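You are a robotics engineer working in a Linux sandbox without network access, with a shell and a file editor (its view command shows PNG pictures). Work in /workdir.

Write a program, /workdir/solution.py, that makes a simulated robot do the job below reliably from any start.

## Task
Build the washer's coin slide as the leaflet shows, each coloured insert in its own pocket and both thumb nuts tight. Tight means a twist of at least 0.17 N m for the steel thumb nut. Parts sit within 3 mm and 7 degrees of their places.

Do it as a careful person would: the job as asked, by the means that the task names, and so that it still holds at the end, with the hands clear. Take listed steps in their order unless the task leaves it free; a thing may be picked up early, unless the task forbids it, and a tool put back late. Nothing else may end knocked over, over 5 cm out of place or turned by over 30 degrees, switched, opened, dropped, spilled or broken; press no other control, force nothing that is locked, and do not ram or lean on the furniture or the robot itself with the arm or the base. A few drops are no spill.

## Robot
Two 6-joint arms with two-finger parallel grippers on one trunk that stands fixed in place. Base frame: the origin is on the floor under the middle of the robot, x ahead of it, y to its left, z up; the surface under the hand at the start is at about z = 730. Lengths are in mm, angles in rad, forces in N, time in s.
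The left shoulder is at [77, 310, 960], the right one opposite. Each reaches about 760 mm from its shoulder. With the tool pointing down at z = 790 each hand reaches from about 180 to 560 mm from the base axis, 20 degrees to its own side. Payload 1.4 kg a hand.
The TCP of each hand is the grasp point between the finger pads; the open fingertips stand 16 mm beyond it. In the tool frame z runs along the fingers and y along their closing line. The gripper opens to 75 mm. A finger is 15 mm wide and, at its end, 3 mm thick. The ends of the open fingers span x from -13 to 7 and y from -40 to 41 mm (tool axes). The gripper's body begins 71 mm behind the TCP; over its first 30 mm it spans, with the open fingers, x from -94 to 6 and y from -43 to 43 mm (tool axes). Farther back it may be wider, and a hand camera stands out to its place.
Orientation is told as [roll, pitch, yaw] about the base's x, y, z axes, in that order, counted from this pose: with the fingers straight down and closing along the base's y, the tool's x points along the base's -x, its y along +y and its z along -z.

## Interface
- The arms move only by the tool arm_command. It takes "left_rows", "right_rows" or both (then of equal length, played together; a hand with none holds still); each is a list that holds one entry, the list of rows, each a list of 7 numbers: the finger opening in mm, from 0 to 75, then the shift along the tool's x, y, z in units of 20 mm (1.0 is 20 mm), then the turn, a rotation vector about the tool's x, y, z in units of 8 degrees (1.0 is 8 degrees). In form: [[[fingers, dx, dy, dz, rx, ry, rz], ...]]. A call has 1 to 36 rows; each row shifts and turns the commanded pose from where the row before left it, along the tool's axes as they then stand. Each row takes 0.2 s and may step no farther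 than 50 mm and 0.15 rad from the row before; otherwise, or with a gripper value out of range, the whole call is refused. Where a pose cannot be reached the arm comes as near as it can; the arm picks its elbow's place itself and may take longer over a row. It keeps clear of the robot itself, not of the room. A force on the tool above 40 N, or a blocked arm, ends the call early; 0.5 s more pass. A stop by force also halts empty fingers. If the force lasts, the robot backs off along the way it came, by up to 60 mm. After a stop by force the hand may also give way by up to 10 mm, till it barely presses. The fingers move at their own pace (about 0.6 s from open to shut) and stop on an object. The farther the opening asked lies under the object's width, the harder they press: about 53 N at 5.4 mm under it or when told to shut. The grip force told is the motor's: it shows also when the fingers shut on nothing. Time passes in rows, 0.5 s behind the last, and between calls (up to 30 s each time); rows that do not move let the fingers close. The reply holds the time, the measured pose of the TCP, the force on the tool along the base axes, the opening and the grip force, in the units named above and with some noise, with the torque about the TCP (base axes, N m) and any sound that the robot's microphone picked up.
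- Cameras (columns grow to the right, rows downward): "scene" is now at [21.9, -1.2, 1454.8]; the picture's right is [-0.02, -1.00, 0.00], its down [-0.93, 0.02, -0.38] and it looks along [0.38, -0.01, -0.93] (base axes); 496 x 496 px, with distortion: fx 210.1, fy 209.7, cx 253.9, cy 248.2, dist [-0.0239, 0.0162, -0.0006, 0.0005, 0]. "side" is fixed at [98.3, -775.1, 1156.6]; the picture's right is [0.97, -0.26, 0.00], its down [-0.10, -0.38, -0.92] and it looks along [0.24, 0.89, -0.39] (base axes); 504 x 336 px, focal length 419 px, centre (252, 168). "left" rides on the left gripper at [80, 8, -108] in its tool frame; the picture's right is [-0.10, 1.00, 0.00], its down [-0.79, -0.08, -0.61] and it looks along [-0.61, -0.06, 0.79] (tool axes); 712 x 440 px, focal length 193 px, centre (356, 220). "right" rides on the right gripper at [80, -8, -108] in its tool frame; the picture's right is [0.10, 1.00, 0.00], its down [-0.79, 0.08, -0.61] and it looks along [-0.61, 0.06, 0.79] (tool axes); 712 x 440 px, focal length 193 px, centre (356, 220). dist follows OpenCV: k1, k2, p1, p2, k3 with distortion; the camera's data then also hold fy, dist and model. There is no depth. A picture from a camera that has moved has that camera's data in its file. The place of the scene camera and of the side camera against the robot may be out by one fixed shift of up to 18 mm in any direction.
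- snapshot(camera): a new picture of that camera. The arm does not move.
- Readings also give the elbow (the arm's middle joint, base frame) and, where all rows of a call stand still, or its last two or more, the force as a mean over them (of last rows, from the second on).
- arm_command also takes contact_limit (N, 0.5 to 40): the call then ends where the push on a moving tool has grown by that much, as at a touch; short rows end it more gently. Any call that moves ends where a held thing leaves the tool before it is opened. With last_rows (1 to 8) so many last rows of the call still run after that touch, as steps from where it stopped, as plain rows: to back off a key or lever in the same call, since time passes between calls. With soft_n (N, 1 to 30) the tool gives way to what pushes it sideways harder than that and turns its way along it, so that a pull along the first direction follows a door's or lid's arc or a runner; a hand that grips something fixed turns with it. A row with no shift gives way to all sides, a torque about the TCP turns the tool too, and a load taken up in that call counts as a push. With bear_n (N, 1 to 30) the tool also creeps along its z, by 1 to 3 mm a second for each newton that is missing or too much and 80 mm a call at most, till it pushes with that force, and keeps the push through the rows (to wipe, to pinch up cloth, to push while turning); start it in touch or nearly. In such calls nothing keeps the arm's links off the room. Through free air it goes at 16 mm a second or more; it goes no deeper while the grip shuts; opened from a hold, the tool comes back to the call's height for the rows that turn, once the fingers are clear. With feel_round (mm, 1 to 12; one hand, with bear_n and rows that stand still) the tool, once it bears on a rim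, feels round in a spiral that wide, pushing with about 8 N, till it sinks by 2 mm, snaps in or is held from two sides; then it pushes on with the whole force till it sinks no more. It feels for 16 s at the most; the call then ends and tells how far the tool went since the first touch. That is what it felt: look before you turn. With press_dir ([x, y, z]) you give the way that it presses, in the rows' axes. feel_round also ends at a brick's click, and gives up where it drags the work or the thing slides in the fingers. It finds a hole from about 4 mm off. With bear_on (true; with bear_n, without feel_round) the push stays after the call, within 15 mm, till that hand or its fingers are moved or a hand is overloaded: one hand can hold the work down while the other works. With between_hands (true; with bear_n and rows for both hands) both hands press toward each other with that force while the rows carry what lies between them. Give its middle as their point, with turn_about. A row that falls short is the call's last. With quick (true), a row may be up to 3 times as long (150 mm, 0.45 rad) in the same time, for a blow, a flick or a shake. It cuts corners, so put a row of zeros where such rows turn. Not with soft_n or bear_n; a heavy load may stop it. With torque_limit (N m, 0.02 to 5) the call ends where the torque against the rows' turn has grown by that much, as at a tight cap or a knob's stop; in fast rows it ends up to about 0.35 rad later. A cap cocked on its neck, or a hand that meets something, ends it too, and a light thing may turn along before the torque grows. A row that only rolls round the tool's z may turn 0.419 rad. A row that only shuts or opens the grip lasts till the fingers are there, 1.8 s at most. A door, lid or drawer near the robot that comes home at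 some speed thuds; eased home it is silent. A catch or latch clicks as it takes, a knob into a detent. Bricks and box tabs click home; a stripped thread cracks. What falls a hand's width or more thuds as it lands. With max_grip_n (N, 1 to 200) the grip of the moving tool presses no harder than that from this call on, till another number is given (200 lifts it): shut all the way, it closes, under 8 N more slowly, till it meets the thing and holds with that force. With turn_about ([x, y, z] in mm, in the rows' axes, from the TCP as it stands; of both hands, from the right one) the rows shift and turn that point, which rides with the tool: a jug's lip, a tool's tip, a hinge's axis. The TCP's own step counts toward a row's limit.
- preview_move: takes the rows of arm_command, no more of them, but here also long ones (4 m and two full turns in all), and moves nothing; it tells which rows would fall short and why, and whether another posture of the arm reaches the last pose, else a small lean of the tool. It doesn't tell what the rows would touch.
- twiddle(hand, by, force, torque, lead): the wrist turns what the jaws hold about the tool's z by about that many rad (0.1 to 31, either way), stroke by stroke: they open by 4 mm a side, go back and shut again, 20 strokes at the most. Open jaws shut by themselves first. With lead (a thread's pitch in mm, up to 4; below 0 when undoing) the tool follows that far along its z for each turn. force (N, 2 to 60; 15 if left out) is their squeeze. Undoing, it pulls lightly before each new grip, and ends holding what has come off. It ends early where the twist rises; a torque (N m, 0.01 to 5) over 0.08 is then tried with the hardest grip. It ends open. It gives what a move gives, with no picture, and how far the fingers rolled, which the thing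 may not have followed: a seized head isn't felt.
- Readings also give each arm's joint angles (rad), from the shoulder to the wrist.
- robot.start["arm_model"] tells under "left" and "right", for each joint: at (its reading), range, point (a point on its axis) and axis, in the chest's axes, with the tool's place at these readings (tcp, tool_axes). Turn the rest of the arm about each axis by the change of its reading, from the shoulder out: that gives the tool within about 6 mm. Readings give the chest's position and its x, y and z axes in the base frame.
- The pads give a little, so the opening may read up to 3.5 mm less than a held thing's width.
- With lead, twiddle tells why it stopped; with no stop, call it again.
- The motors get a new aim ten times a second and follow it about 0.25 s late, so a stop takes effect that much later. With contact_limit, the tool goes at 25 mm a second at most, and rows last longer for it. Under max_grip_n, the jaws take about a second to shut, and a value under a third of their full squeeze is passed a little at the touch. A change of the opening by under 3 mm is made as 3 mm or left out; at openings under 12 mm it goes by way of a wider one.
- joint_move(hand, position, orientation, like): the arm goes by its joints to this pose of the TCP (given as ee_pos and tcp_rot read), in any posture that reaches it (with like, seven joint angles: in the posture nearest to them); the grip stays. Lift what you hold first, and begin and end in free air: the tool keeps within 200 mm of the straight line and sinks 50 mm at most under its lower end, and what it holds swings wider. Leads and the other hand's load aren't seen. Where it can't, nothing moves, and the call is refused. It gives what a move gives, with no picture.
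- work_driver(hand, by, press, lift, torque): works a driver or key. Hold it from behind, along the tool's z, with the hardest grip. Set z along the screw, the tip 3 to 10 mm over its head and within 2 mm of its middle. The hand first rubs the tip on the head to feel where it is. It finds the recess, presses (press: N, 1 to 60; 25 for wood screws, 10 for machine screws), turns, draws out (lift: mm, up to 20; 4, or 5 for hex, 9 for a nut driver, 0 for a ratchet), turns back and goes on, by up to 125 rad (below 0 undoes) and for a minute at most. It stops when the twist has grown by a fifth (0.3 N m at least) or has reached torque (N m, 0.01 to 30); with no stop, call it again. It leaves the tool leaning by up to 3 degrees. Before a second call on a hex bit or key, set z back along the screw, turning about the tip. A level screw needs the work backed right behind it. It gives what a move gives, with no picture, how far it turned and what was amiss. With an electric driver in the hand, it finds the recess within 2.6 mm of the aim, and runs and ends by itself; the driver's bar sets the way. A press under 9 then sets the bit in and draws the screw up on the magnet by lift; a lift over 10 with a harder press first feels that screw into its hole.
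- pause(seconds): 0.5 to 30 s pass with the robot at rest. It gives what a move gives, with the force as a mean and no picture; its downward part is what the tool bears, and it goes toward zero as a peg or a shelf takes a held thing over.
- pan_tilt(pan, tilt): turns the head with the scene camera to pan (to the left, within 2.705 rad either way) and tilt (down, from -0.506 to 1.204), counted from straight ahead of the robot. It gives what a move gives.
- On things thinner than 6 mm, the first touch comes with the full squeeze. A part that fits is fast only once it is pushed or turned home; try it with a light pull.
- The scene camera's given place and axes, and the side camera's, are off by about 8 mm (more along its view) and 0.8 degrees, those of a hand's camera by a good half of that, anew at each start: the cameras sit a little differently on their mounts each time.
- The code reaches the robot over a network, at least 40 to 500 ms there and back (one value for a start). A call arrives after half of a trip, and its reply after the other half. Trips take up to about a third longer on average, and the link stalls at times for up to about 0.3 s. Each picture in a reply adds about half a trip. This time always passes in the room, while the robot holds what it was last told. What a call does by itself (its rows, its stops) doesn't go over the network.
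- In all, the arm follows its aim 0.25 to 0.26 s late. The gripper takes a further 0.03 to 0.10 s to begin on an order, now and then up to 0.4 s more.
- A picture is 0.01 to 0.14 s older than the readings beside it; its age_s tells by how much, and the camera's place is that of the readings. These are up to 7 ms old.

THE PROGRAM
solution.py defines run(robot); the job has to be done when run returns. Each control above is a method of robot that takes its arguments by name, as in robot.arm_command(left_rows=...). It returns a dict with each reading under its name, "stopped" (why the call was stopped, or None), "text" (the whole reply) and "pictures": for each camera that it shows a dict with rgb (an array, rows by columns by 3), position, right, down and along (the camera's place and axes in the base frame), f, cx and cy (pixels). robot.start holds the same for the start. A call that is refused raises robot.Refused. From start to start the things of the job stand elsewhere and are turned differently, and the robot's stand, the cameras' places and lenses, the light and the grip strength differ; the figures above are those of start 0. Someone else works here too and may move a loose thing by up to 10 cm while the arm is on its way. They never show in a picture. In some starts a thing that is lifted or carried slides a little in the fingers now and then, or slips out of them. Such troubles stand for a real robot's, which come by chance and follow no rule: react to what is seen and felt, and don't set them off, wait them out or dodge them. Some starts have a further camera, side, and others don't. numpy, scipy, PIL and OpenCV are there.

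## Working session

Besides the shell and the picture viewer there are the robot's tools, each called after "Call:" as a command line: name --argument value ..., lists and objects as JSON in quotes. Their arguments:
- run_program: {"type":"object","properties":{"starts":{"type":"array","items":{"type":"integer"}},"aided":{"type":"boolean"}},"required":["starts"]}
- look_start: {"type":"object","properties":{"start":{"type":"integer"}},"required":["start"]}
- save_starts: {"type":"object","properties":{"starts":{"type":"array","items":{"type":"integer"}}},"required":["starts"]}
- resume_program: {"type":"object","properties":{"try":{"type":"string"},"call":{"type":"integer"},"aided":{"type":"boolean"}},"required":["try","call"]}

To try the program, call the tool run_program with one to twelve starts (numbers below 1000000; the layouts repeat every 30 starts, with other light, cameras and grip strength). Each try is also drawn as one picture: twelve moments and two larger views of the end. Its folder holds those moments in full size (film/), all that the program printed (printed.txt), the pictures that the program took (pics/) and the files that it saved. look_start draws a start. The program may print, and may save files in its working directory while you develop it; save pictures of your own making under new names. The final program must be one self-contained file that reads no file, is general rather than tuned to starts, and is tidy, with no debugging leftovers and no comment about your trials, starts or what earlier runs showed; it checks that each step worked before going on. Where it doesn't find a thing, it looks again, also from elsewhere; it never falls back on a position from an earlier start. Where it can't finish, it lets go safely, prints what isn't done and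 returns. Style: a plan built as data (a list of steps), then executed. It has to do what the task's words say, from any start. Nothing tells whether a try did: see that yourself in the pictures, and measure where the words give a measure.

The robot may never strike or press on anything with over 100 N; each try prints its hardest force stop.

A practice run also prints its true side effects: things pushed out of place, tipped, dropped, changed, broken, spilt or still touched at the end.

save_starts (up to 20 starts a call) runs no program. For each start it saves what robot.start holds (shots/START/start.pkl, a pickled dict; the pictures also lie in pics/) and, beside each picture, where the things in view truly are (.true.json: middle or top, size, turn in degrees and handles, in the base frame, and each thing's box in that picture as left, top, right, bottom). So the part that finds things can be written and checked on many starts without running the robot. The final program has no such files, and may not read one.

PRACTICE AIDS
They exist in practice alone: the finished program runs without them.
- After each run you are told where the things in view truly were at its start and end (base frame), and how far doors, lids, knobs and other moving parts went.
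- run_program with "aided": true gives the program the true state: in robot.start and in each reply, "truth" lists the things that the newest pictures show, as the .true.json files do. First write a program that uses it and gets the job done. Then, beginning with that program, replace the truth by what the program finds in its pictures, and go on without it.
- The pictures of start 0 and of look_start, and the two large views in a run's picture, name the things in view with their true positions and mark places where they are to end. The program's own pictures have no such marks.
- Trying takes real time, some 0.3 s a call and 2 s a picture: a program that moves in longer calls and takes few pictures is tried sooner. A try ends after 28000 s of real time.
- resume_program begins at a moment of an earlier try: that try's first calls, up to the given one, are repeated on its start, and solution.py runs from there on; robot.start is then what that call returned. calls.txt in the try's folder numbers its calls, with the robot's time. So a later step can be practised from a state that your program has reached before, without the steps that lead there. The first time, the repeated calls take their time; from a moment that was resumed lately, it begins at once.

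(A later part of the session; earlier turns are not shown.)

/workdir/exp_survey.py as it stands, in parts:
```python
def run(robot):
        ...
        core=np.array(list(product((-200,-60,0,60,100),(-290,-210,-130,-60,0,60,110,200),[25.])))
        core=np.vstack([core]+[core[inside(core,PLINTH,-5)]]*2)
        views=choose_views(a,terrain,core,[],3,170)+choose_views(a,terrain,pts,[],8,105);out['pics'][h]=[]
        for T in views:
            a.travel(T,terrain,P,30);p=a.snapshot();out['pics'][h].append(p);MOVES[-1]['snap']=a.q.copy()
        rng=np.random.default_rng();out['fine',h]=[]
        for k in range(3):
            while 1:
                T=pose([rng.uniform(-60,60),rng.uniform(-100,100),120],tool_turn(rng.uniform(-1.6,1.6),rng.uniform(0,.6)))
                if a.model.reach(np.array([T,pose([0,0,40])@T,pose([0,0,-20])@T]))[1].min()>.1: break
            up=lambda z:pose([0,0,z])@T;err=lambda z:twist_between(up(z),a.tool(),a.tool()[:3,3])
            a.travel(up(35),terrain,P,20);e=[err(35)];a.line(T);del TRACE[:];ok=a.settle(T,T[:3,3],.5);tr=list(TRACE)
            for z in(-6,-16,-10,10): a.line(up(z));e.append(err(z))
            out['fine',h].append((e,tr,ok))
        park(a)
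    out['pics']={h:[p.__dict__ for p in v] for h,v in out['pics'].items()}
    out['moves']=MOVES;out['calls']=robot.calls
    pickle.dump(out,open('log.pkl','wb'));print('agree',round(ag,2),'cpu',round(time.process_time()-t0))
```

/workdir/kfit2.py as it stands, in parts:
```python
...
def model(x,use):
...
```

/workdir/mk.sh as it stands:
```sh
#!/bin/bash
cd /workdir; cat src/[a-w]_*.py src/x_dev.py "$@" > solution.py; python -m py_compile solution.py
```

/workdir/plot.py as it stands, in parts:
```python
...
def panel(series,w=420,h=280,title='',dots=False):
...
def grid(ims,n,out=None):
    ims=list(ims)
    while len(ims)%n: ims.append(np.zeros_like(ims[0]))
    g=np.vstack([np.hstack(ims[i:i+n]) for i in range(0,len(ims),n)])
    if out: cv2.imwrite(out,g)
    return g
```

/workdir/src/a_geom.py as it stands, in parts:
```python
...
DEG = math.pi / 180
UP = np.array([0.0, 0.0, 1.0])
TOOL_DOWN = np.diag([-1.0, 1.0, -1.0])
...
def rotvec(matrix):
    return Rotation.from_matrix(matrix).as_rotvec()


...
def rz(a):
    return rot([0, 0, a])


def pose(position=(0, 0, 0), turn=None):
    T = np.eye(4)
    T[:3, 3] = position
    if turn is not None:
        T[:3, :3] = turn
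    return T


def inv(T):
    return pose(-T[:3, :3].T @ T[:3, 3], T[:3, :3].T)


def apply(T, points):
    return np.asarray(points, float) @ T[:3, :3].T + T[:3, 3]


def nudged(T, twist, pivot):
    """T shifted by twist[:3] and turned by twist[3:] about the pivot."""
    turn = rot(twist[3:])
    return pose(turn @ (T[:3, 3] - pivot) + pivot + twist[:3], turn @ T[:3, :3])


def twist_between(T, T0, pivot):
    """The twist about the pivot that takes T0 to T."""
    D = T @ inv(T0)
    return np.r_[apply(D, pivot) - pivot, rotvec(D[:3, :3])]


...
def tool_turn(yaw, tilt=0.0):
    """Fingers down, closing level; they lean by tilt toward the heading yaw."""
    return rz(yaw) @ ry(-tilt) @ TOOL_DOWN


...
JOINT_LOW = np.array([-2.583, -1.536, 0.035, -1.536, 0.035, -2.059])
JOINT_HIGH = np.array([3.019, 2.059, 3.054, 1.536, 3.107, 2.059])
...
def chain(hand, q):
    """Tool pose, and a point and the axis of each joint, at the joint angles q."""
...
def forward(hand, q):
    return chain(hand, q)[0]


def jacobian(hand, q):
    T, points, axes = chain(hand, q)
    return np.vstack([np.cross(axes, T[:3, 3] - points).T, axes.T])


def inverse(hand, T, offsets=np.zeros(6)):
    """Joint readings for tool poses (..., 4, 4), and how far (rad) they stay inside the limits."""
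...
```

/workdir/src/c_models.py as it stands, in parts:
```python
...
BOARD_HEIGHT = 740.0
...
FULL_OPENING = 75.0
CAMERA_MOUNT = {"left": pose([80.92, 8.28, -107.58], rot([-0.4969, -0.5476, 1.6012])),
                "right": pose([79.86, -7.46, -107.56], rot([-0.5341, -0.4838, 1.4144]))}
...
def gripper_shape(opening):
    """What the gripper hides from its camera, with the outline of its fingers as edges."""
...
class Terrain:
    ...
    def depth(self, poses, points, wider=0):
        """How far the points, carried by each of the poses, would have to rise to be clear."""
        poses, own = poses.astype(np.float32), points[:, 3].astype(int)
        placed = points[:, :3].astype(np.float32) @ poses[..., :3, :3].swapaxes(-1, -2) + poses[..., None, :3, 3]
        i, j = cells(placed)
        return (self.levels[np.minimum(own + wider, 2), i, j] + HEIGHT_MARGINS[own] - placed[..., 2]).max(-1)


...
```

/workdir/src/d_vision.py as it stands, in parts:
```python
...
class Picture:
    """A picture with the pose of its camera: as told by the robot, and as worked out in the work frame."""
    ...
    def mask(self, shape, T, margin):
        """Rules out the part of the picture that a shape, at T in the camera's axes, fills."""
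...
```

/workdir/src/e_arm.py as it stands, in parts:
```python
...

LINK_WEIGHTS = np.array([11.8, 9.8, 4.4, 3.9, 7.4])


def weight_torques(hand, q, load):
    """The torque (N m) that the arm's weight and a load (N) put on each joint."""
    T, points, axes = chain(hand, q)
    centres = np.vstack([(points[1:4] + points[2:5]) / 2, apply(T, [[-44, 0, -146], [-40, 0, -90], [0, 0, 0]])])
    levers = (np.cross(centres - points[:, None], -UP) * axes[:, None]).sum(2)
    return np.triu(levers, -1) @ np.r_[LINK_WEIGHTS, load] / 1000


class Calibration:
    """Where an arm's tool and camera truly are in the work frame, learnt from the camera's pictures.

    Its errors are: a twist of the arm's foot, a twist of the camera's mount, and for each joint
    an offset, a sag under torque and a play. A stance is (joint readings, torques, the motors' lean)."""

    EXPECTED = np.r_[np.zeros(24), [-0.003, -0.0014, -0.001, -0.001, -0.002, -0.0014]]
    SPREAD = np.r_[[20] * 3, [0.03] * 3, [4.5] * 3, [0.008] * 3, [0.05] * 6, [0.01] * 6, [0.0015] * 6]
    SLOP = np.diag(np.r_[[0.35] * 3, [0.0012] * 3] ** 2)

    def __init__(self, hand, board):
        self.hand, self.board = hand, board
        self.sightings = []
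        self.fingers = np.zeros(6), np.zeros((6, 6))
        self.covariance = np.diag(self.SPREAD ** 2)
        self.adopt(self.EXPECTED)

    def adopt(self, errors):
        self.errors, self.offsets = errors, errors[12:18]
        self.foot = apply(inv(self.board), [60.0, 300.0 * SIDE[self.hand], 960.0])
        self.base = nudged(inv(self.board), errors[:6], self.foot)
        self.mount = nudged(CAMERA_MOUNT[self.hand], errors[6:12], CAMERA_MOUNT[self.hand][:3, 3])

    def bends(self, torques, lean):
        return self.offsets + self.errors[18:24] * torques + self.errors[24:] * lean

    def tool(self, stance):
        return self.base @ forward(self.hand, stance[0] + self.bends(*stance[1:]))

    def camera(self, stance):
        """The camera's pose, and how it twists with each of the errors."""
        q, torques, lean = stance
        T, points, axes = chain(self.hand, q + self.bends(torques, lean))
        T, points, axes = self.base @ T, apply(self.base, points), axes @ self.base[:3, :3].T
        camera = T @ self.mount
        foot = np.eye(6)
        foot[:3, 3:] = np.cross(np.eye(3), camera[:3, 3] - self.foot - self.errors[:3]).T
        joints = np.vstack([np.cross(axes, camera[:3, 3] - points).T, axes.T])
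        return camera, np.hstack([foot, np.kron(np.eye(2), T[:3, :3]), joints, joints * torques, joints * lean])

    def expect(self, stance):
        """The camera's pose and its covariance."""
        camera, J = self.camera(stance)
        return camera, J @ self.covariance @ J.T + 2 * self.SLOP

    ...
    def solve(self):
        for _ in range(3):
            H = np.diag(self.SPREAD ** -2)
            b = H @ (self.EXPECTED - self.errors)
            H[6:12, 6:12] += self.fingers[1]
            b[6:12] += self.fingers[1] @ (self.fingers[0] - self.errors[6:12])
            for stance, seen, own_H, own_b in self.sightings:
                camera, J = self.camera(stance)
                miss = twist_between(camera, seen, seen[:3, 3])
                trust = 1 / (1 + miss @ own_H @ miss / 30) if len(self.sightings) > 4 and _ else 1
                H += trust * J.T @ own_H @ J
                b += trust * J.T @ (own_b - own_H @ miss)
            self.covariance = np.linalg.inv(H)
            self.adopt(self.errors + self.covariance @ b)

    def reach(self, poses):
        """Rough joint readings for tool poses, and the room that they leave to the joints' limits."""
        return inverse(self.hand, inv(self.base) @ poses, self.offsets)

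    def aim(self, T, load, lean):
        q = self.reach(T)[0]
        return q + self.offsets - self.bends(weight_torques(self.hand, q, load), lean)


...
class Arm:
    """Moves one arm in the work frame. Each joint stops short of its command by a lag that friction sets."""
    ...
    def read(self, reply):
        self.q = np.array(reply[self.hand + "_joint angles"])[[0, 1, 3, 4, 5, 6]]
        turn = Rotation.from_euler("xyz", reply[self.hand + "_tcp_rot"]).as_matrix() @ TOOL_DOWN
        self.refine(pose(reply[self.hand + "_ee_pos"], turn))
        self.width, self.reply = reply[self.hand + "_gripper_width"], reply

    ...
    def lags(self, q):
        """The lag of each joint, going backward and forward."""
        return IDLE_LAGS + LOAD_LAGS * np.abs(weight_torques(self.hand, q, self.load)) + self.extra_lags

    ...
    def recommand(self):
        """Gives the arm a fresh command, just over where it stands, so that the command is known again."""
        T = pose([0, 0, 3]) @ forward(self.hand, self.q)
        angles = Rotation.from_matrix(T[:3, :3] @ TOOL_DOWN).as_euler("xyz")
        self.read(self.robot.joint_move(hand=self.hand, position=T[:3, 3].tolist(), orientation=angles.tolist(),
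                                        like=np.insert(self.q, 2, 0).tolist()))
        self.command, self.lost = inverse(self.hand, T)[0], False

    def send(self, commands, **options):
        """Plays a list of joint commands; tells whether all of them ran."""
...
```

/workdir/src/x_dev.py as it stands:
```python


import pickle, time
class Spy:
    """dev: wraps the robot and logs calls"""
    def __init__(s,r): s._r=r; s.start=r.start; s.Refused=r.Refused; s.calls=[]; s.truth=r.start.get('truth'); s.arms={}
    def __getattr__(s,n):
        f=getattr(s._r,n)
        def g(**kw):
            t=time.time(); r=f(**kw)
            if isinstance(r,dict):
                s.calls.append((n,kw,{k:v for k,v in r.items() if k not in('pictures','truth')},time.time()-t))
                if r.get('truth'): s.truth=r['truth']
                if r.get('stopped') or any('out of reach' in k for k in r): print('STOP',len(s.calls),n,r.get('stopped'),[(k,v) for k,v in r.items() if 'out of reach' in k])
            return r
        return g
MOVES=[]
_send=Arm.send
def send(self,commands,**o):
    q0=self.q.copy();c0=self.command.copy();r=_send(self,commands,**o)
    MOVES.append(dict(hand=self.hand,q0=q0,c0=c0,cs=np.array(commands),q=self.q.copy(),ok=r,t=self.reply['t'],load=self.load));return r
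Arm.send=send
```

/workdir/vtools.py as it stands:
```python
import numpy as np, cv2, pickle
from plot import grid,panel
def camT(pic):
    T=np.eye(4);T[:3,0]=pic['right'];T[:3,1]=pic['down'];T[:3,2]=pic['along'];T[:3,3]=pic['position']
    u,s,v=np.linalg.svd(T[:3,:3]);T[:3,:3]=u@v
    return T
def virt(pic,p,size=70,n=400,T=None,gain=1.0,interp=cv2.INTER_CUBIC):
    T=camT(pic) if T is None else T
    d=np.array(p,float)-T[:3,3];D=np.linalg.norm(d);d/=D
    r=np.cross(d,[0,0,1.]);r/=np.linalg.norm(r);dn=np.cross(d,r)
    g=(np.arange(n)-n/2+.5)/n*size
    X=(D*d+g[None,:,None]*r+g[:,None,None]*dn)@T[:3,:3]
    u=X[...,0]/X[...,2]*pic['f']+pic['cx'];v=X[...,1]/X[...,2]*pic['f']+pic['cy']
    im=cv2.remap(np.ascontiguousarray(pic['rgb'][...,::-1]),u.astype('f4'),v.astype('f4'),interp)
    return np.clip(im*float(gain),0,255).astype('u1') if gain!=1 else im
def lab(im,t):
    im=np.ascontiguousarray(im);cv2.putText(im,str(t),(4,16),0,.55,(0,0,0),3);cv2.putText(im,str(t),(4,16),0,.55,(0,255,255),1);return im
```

View /workdir/v/a.png

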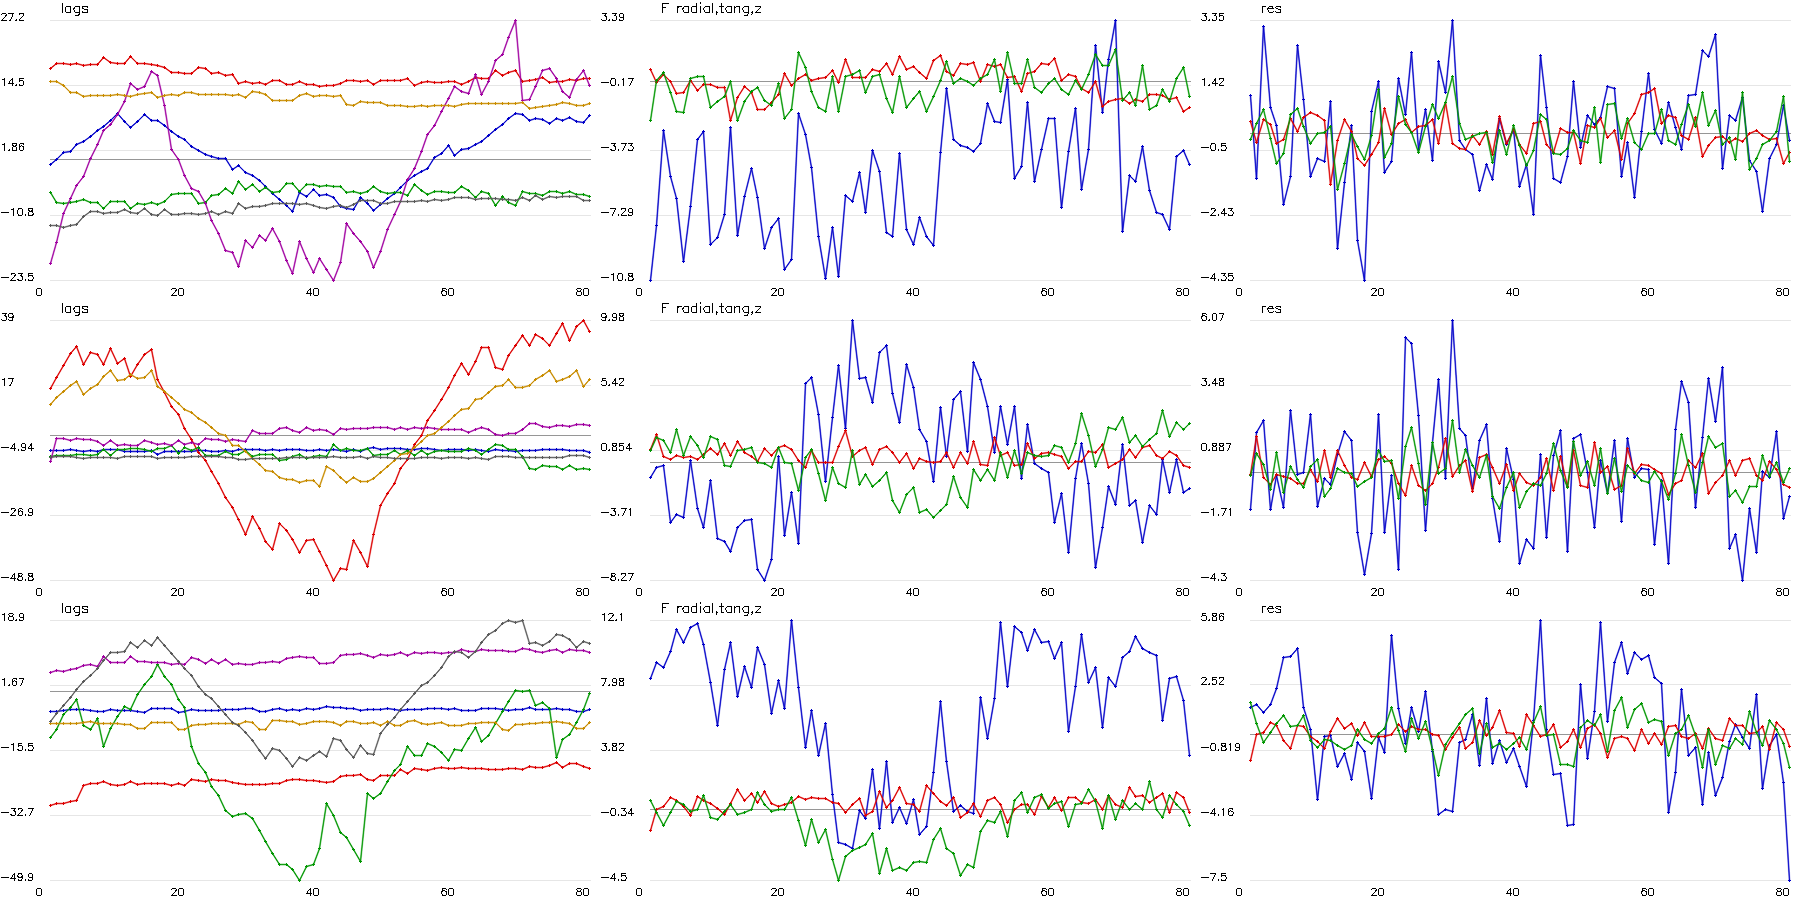

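```bash
cd /workdir && cat > exp_joint2.py <<'E'

def run(robot):
    robot=Spy(robot);a=Arm(robot,'right');a.recommand();out={}
    q0=inverse('right',pose([470,-60,880],tool_turn(.5,0)))[0]
    a.send([q0]*3);L=a.lags(q0);half=(L[1]-L[0])/2;mid=L.mean(0)
    a.send([q0+(-1)**i*s*half for i,s in enumerate(np.linspace(1.5,.5,8)) for _ in range(2)]+[q0]*3)
    def go(k,rows):
        a.read(robot.arm_command(right_rows=[[[75]+list(map(float,r)) for r in rows]]));r=robot.pause(seconds=.5);a.read(r)
        out.setdefault(k,[]).append((a.q.copy(),r['right_mean force'],r['right_ft_torque']))
    z=np.zeros(6)
    for k in range(14): go('still1',[z])
    for k in range(10): go('still5',[z]*5)
    for k in range(30): go('x',[np.eye(6)[0]*.01*(1 if k<15 else -1)])
    for k in range(20): go('z',[np.eye(6)[2]*.02*(1 if k<10 else -1)])
    for k in range(20): go('ry',[np.eye(6)[4]*.001/(8*DEG)*(1 if k<10 else -1)])
    for k in range(14): go('back',[np.eye(6)[0]*.1,-np.eye(6)[0]*.1])
    out['calls']=robot.calls;pickle.dump(out,open('log.pkl','wb'))
E
./mk.sh exp_joint2.py
```

```text
(no output)
```

Call:
run_program --starts '[6]'

```text
start 6: the program ran to its end; ended at 300 s after 219 calls; force stops 0; side effects: none; picture: runs/011_start6/film.png
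truly, at the start (base frame, mm): coin carrier middle [402.0, -22.0, 765.0], turned -86.0 degrees; guide roller middle [639.0, 238.0, 749.0], turned -180.0 degrees; guide roller middle [667.0, -53.0, 749.0], turned -178.0 degrees; guide roller middle [465.0, 300.0, 749.0], turned 95.0 degrees; guide roller middle [620.0, 318.0, 749.0], turned 49.0 degrees; return spring middle [646.0, 153.0, 748.0], turned -77.0 degrees; return spring middle [577.0, 209.0, 748.0], turned 64.0 degrees; ratchet bar middle [469.0, -122.0, 750.0], turned 115.0 degrees; yellow coin insert middle [421.0, -228.0, 753.0], turned 9.0 degrees; black blank insert middle [537.0, -226.0, 753.0], turned -165.0 degrees; blue coin insert middle [651.0, -274.0, 753.0], turned 37.0 degrees; green coin insert middle [331.0, -228.0, 743.0], turned 121.0 degrees; black blank insert middle [490.0, -299.0, 753.0], turned -22.0 degrees; yellow coin insert middle [662.0, -140.0, 753.0], turned 4.0 degrees; chute cover middle [381.0, 174.0, 761.0], turned 43.0 degrees; price plate middle [454.0, -279.0, 761.0], turned -86.0 degrees
truly, at the end (base frame, mm): coin carrier middle [402.0, -22.0, 765.0], turned -86.0 degrees; guide roller middle [639.0, 238.0, 749.0], turned -180.0 degrees; guide roller middle [667.0, -53.0, 749.0], turned -178.0 degrees; guide roller middle [465.0, 300.0, 749.0], turned 95.0 degrees; guide roller middle [620.0, 318.0, 749.0], turned 49.0 degrees; return spring middle [646.0, 153.0, 748.0], turned -77.0 degrees; return spring middle [577.0, 209.0, 748.0], turned 64.0 degrees; ratchet bar middle [469.0, -122.0, 750.0], turned 115.0 degrees; yellow coin insert middle [421.0, -228.0, 753.0], turned 9.0 degrees; black blank insert middle [537.0, -226.0, 753.0], turned -165.0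 degrees; blue coin insert middle [651.0, -274.0, 753.0], turned 37.0 degrees; green coin insert middle [331.0, -228.0, 743.0], turned 121.0 degrees; black blank insert middle [490.0, -299.0, 753.0], turned -22.0 degrees; yellow coin insert middle [662.0, -140.0, 753.0], turned 4.0 degrees; chute cover middle [381.0, 174.0, 761.0], turned 43.0 degrees; price plate middle [454.0, -279.0, 761.0], turned -86.0 degrees
```

```bash
cd /workdir && cat > t13.py <<'E'
from lib import *
d=pickle.load(open(sorted(glob.glob('runs/*/log.pkl'))[-1],'rb'));ps=[];p2=[]
for k,R in d.items():
    if k=='calls': continue
    Q,F,M=(np.array([x[i] for x in R]) for i in range(3));F=F@rz(Q[0,0]);n=np.arange(len(Q))
    ps.append(panel([(n,F[:,j]) for j in range(3)],300,300,k+' F rad,tan,z'));p2.append(panel([(n,(Q[:,j]-Q[0,j])*1000) for j in range(6)],300,300,'q'))
grid(ps+p2,6,'v/a.png')
E
python t13.py
```

```text
(no output)
```

View /workdir/v/a.png

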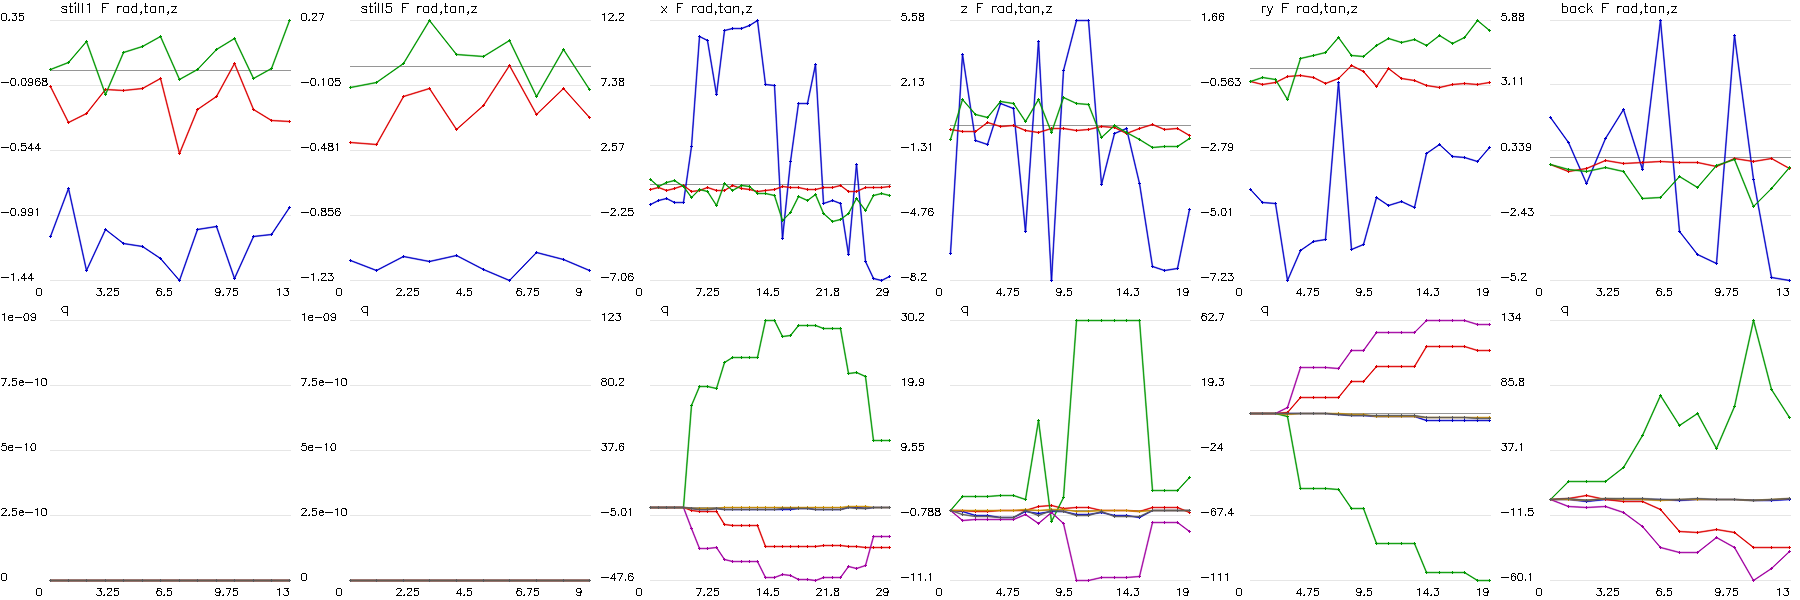

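```bash
cd /workdir && python - <<'E'
s=open('exp_joint2.py').read()
s=s.replace("[470,-60,880],tool_turn(.5,0)","[400,-100,850],tool_turn(.5,0.1)")
a=s.index("    for k in range(14): go('still1'");b=s.index("    out['calls']")
s=s[:a]+'''    E=np.eye(6)
    for k in range(36): go('x.15',[E[0]*.0075*(1 if k<12 or k>=30 else -1)])
    for k in range(20): go('y.15',[E[1]*.0075*(1 if k<10 else -1)])
    for n,v in (('bx.4',E[0]*.02),('bx2',E[0]*.1),('bx2 rest',E[0]*.1),('bz5',E[2]*.25),('brz',E[5]*.08)):
        for k in range(12): go(n,[v,-v]+[z]*(4 if 'rest' in n else 0))
    print(q0)
'''+s[b:]
open('exp_joint2.py','w').write(s)
s=open('t13.py').read().replace('300,300','270,300').replace('p2,6','p2,7');open('t13.py','w').write(s)
E
./mk.sh exp_joint2.py
```

```text
(no output)
```

Call:
run_program --starts '[6]'

```text
start 6: the program ran to its end; ended at 331 s after 235 calls; force stops 0; side effects: none; picture: runs/012_start6/film.png
truly, at the start (base frame, mm): coin carrier middle [402.0, -22.0, 765.0], turned -86.0 degrees; guide roller middle [639.0, 238.0, 749.0], turned -180.0 degrees; guide roller middle [667.0, -53.0, 749.0], turned -178.0 degrees; guide roller middle [465.0, 300.0, 749.0], turned 95.0 degrees; guide roller middle [620.0, 318.0, 749.0], turned 49.0 degrees; return spring middle [646.0, 153.0, 748.0], turned -77.0 degrees; return spring middle [577.0, 209.0, 748.0], turned 64.0 degrees; ratchet bar middle [469.0, -122.0, 750.0], turned 115.0 degrees; yellow coin insert middle [421.0, -228.0, 753.0], turned 9.0 degrees; black blank insert middle [537.0, -226.0, 753.0], turned -165.0 degrees; blue coin insert middle [651.0, -274.0, 753.0], turned 37.0 degrees; green coin insert middle [331.0, -228.0, 743.0], turned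 121.0 degrees; black blank insert middle [490.0, -299.0, 753.0], turned -22.0 degrees; yellow coin insert middle [662.0, -140.0, 753.0], turned 4.0 degrees; chute cover middle [381.0, 174.0, 761.0], turned 43.0 degrees; price plate middle [454.0, -279.0, 761.0], turned -86.0 degrees
truly, at the end (base frame, mm): coin carrier middle [402.0, -22.0, 765.0], turned -86.0 degrees; guide roller middle [639.0, 238.0, 749.0], turned -180.0 degrees; guide roller middle [667.0, -53.0, 749.0], turned -178.0 degrees; guide roller middle [465.0, 300.0, 749.0], turned 95.0 degrees; guide roller middle [620.0, 318.0, 749.0], turned 49.0 degrees; return spring middle [646.0, 153.0, 748.0], turned -77.0 degrees; return spring middle [577.0, 209.0, 748.0], turned 64.0 degrees; ratchet bar middle [469.0, -122.0, 750.0], turned 115.0 degrees; yellow coin insert middle [421.0, -228.0, 753.0], turned 9.0 degrees; black blank insert middle [537.0, -226.0, 753.0], turned -165.0 degrees; blue coin insert middle [651.0, -274.0, 753.0], turned 37.0 degrees; green coin insert middle [331.0, -228.0, 743.0], turned 121.0 degrees; black blank insert middle [490.0, -299.0, 753.0], turned -22.0 degrees; yellow coin insert middle [662.0, -140.0, 753.0], turned 4.0 degrees; chute cover middle [381.0, 174.0, 761.0], turned 43.0 degrees; price plate middle [454.0, -279.0, 761.0], turned -86.0 degrees
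[0.52967879 0.62802596 1.50664665 0.90696379 1.57375883 0.0295306 ]
```

```bash
cd /workdir && python t13.py
```

```text
(no output)
```

View /workdir/v/a.png

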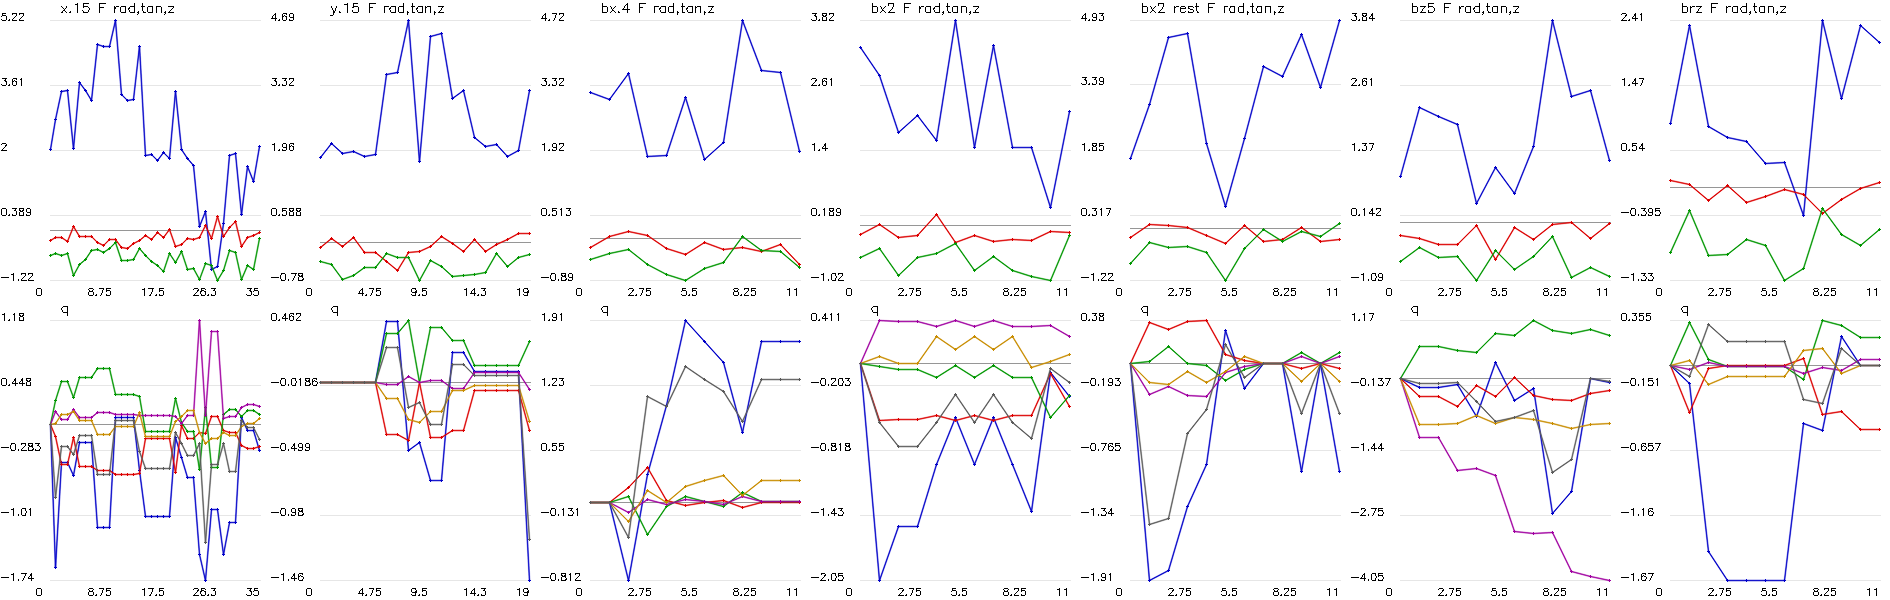

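```bash
cd /workdir && cat > t14.py <<'E'
from lib import *
np.set_printoptions(precision=1)
PLAY=np.array([.003,.0015,.0008,.001,.002,.0013]);M=[]
for r in sorted(glob.glob('runs/00[89]*')): M+=pickle.load(open(r+'/log.pkl','rb'))['moves']
for j in range(6):
    o=''
    for sg in (-1,1):
        X=[]
        for m in M:
            cs=np.vstack([m['c0'],m['cs']])[:,j];d=np.diff(cs);d=d[np.abs(d)>1e-6];q=m.get('snap',m['q'])
            if len(d) and d[-1]*sg>0 and (q[j]-m['q0'][j])*sg>2*PLAY[j]+.002 and abs(d[-1])<.025: X.append((1,abs(weight_torques(m['hand'],q,0)[j]),(cs[-1]-q[j]+sg*PLAY[j])*1000))
        X=np.array(X);x=np.linalg.solve(X[:,:2].T@X[:,:2]+np.diag([0,.05]),X[:,:2].T@X[:,2]);o+=' n%d %s mean %.1f at g %.2f sd %.1f'%(len(X),x,X[:,2].mean(),X[:,1].mean(),(X[:,:2]@x-X[:,2]).std())
    print(j,o)
E
python t14.py
```

```text
0  n69 [-11.   0.] mean -11.0 at g 0.00 sd 3.0 n66 [9.1 0. ] mean 9.1 at g 0.00 sd 2.7
1  n129 [-7.6 -2.6] mean -32.0 at g 9.42 sd 4.6 n142 [4.2 1.9] mean 25.5 at g 11.17 sd 6.4
2  n103 [-25.    1.3] mean -18.2 at g 5.38 sd 10.4 n132 [6.4 1.4] mean 13.9 at g 5.35 sd 8.2
3  n162 [-11.8  -5.5] mean -14.0 at g 0.39 sd 5.9 n133 [13.   4.3] mean 14.3 at g 0.31 sd 6.5
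4  n94 [-13.3 -19.8] mean -16.2 at g 0.15 sd 3.0 n92 [13.3 13.4] mean 15.0 at g 0.13 sd 4.3
5  n91 [-13.5  -0.1] mean -13.5 at g 0.00 sd 3.9 n55 [11.1 -0. ] mean 11.1 at g 0.00 sd 3.8
```

```bash
cd /workdir && python - <<'E'
s=open('src/e_arm.py').read()
a=s.index('LINK_WEIGHTS = ');b=s.index('class Calibration')
s=s[:a]+'''LINK_WEIGHTS = np.array([11.8, 9.8, 4.4, 3.9, 7.4])
NO_LOAD = 0.0, np.zeros(3)


def weight_torques(hand, q, load):
    """The torques (N m) on the joints from the arm's own weight, and from a load (N, point on the tool)."""
    T, points, axes = chain(hand, q)
    centres = np.vstack([(points[1:4] + points[2:5]) / 2, apply(T, [[-44, 0, -146], [-40, 0, -90], load[1]])])
    levers = np.triu((np.cross(centres - points[:, None], -UP) * axes[:, None]).sum(2), -1) / 1000
    return levers[:, :5] @ LINK_WEIGHTS, levers[:, 5] * load[0]


'''+s[b:]
s=s.replace('''    an offset, a sag under torque and a play. A stance is (joint readings, torques, the motors' lean)."""

    EXPECTED = np.r_[np.zeros(24), [-0.003, -0.0014, -0.001, -0.001, -0.002, -0.0014]]
''','''    an offset and a sag under torque. A stance is the joint angles and the torques on them."""

''')
s=s.replace("[0.05] * 6, [0.01] * 6, [0.0015] * 6]","[0.05] * 6, [0.001, 0.002, 0.003, 0.01, 0.01, 0.01]]")
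s=s.replace("self.adopt(self.EXPECTED)","self.adopt(0 * self.SPREAD)").replace("b = H @ (self.EXPECTED - self.errors)","b = -H @ self.errors")
s=s.replace('''    def bends(self, torques, lean):
        return self.offsets + self.errors[18:24] * torques + self.errors[24:] * lean

    def tool(self, stance):
        return self.base @ forward(self.hand, stance[0] + self.bends(*stance[1:]))
''','''    def stance(self, q, load):
        return q, sum(weight_torques(self.hand, q, load))

    def tool(self, stance):
        return self.base @ forward(self.hand, stance[0] + self.offsets + self.errors[18:] * stance[1])
''')
s=s.replace('''        q, torques, lean = stance
        T, points, axes = chain(self.hand, q + self.bends(torques, lean))''','''        q, torques = stance
        T, points, axes = chain(self.hand, q + self.offsets + self.errors[18:] * torques)''')
s=s.replace("joints, joints * torques, joints * lean])","joints, joints * torques])")
a=s.index('    def aim(self')
s=s[:a]+'''    def aim(self, T, load):
        q, torques = self.stance(self.reach(T)[0], load)
        return q - self.errors[18:] * torques


# ---------------------------------------------------------------- moving an arm
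# Friction stops each joint short of its command, by a lag that grows with the torque that the joint bears.

IDLE_LAGS = np.array([[-11, -8, -8, -12, -13, -13], [10, 4, 4, 13, 13, 12]]) / 1000
LOAD_LAGS = np.array([[0, -2.6, -2.2, -5.5, -18, 0], [0, 1.9, 1.6, 4.5, 16, 0]]) / 1000
PLAY = np.array([3.0, 1.5, 0.8, 1.0, 2.0, 1.3]) / 1000
STEP_NOISE = np.array([1.7, 3.0, 7.0, 3.5, 2.0, 2.0]) / 1000
STIFFNESS = np.array([80.0, 80.0, 80.0, 5.0, 5.0, 5.0])
LATE_ROWS = np.array([0.0, 0.0, 0.0, 1.1, 1.1, 1.1])
READING_WEIGHTS = np.r_[[0.15] * 3, [0.0007] * 3] ** -2
JOINT_SETS = np.array(list(product((0, 1), repeat=6)))[1:]
TRACE = []


class Arm:
    """Moves one arm in the work frame."""

    def __init__(self, robot, hand):
        self.robot, self.hand = robot, hand
        self.model = Calibration(hand, pose([480, 0, BOARD_HEIGHT]))
        self.opening, self.load = FULL_OPENING, NO_LOAD
        self.extra_lags = np.zeros((2, 6))
        self.command = None
        self.read(robot.start)

    def read(self, reply):
        self.reply, self.width = reply, reply[self.hand + "_gripper_width"]
        q = np.array(reply[self.hand + "_joint angles"])[[0, 1, 3, 4, 5, 6]]
        turn = Rotation.from_euler("xyz", reply[self.hand + "_tcp_rot"]).as_matrix() @ TOOL_DOWN
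        self.refine(q, pose(reply[self.hand + "_ee_pos"], turn))

    def refine(self, q, told):
        """Works out the joint angles from their readings, a reading of the tool's pose and the motors' play."""
        J = jacobian(self.hand, q)
        miss, weighted = twist_between(told, forward(self.hand, q), told[:3, 3]), J.T * READING_WEIGHTS
        self.q = self.reading = q + np.linalg.solve(weighted @ J + READING_WEIGHTS[-1] * np.eye(6), weighted @ miss)
        if self.command is not None:
            back, forth = self.lags(q)
            self.q = self.q - PLAY * np.clip((2 * (self.command - self.q) - back - forth) / (forth - back), -1.2, 1.2)

    def lags(self, q):
        """The lag of each joint, going backward and forward."""
        own, borne = weight_torques(self.hand, q, self.load)
        return IDLE_LAGS + LOAD_LAGS * np.abs(own + borne) - borne / STIFFNESS + self.extra_lags

    def stance(self):
        return self.model.stance(self.q, self.load)

    def tool(self):
        return self.model.tool(self.stance())

    def recommand(self):
        """Gives the arm a fresh command where it stands, so that the command is known again."""
        self.extra_lags -= self.extra_lags.mean(0)
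        self.command = np.clip(self.q + self.lags(self.q).mean(0), JOINT_LOW + 0.01, JOINT_HIGH - 0.01)
        T = forward(self.hand, self.command)
        angles = Rotation.from_matrix(T[:3, :3] @ TOOL_DOWN).as_euler("xyz")
        self.read(self.robot.joint_move(hand=self.hand, position=T[:3, 3].tolist(), orientation=angles.tolist(),
                                        like=np.insert(self.command, 2, 0).tolist()))

    def span(self, a, b):
        """The length of a step between joint angles, in rows of the greatest size."""
        speed = jacobian(self.hand, (a + b) / 2) @ (b - a)
        return max(np.linalg.norm(speed[:3]) / 48, np.linalg.norm(speed[3:]) / 0.143, np.abs(b - a).max() / 0.25)

    def send(self, commands, **options):
        """Plays a list of joint commands; tells whether all of them ran."""
        rows, last = [], self.command
        for q in np.clip(commands, JOINT_LOW + 0.002, JOINT_HIGH - 0.002):
            poses = [forward(self.hand, x) for x in np.linspace(last, q, int(self.span(last, q)) + 2)]
            for step in (inv(a) @ b for a, b in zip(poses, poses[1:])):
                rows.append(np.r_[self.opening, step[:3, 3] / 20, rotvec(step[:3, :3]) / (8 * DEG)].round(6).tolist())
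            last = q
        self.command = last
        for first in range(0, len(rows), 36):
            reply = self.robot.arm_command(**{self.hand + "_rows": [rows[first:first + 36]]}, **options)
            if reply["stopped"] or any("out of reach" in key for key in reply):
                self.command = None
                break
        self.read(reply)
        return self.command is not None

    def follow(self, way, pace, rest=2):
        """Leads the joints along a way, by about pace mm a row; joints that stay are left slack."""
        if self.command is None:
            self.recommand()
        way = np.vstack([self.q, way])
        lengths = np.cumsum([0] + [48 * self.span(a, b) + 1e-6 for a, b in zip(way, way[1:])])
        count = int(lengths[-1] / pace) + 2
        speeds = np.minimum(np.minimum(np.arange(count), np.arange(count)[::-1]) + 1, 2.4)
        path = np.array([np.interp(np.cumsum(speeds) / speeds.sum() * lengths[-1], lengths, x) for x in way.T]).T
        commands, sense, reached = [], np.zeros(6), self.q
        for q, step in zip(path, np.diff(np.vstack([self.q, path]), axis=0)):
            moving = np.abs(q - reached) > 0.0006
            sense, reached = np.where(moving, np.sign(q - reached), sense), np.where(moving, q, reached)
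            back, forth = self.lags(q)
            held = q + (back + forth) / 2 + sense * (forth - back) / 2
            commands.append(held + LATE_ROWS * step)
        return self.send(commands + [held] * rest)

    def learn_lags(self, start, end):
        """Takes in how far the joints stopped from the end of a gentle move in free air."""
        asked = np.sign(end - start) * (np.abs(end - start) > 0.001)
        surprise = np.clip(end - self.q, -0.012, 0.012) * (asked != 0)
        surprise = np.where(np.abs(self.q - start) > 0.0012, surprise, surprise + 0.002 * asked)
        self.extra_lags += surprise * (0.35 + 0.15 * asked * [[-1], [1]])

    def line(self, goal, pace=8.0, free=True):
        """Moves the tool straight to a pose."""
        start, q = self.tool(), self.q
        twist = twist_between(goal, start, start[:3, 3])
        way = [self.model.aim(nudged(start, s * twist, start[:3, 3]), self.load) for s in np.arange(1, 7) / 6]
        done = self.follow(way, pace)
        if done and free:
            self.learn_lags(q, way[-1])
        return done

    def miss(self, goal, point):
        """The twist from the tool to the goal, about a point given in the tool's axes."""
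        T = self.tool()
        return twist_between(goal, T, apply(T, point))

    def nudge(self, goal, point, tolerances, free=True, pace=3.5):
        """A short, fine move of a point on the tool, made with those joints that add the least noise."""
        T, start = self.tool(), self.q
        J = np.kron(np.eye(2), self.model.base[:3, :3]) @ jacobian(self.hand, self.q + self.model.offsets)
        J[:3] += np.cross(J[3:].T, T[:3, :3] @ point).T
        J, miss = J / tolerances[:, None], self.miss(goal, point) / tolerances
        A = J * JOINT_SETS[:, None]
        steps = np.linalg.solve(A.swapaxes(1, 2) @ A + 30 * np.eye(6), (miss @ A)[..., None])[..., 0]
        costs = ((steps @ J.T - miss) ** 2).sum(1) + 0.7 * ((A * STEP_NOISE) ** 2).sum((1, 2))
        end = start + steps[costs.argmin()]
        done = self.follow([end], pace, 3)
        if done and free:
            self.learn_lags(start, end)
        return done

    def settle(self, goal, point, tolerances, tries=6):
        """Nudges till the point is within the tolerances (x, y, z and three turns) of its place."""
        for left in range(tries, -1, -1):
            TRACE.append(self.miss(goal, point))
            if np.abs(self.miss(goal, point) / tolerances).max() < 1:
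                return True
            if not left or not self.nudge(goal, point, tolerances):
                return False

    def travel(self, goal, terrain, points, clearance=15.0):
        """Goes to a tool pose by the joints, rising over whatever is in the way."""
        start, end = self.model.reach(np.array([self.tool(), goal]))[0]
        poses = np.array([self.model.base @ forward(self.hand, q + self.model.offsets)
                          for q in np.linspace(start, end, int(2.5 * self.span(start, end)) + 3)])
        needed = poses[:, 2, 3] + terrain.depth(poses, points, 2) + clearance
        level = np.linspace(poses[0, 2, 3], poses[-1, 2, 3], len(poses))
        needed = np.max([np.pad(needed, 2, "edge")[k:k + len(poses)] for k in range(5)] + [level], 0)
        poses[:, 2, 3] = np.minimum(np.maximum.accumulate(needed), np.maximum.accumulate(needed[::-1])[::-1])
        return self.follow([self.model.aim(T, self.load) for T in list(poses) + [goal]], 36.0)

    def snapshot(self):
        """A picture of the hand's camera, posed as the readings suggest."""
        picture = Picture(self.robot.snapshot(camera=self.hand)["pictures"][self.hand])
        self.refine(self.reading, picture.told @ inv(CAMERA_MOUNT[self.hand]))
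        picture.stance = self.stance()
        picture.pose, picture.doubt = self.model.expect(picture.stance)
        picture.mask(gripper_shape(round(self.width)), inv(self.model.mount), 4)
        return picture
'''
open('src/e_arm.py','w').write(s)
s=open('exp_survey.py').read()
s=s.replace("            a.travel(up(35),terrain,P,20);e=[err(35)];a.line(T);del TRACE[:];ok=a.settle(T,T[:3,3],.5);tr=list(TRACE)\n            for z in(-6,-16,-10,10): a.line(up(z));e.append(err(z))\n","""            tol=np.r_[.6,.6,2.5,.02,.02,.02];o=np.zeros(3)
            a.travel(up(35),terrain,P,20);e=[err(35)];a.line(T);del TRACE[:];ok=a.settle(T,o,tol);tr=list(TRACE)
            for z in(-7,-16,-10): a.nudge(up(z),o,tol);e.append(err(z))
            a.line(up(10));e.append(err(10))
""").replace("rng.uniform(-100,100),120]","rng.uniform(-100,100),110]")
open('exp_survey.py','w').write(s)
s=open('src/x_dev.py').read().replace("load=self.load","load=self.load,rd=self.reading.copy()");open('src/x_dev.py','w').write(s)
E
./mk.sh exp_survey.py
```

```text
(no output)
```

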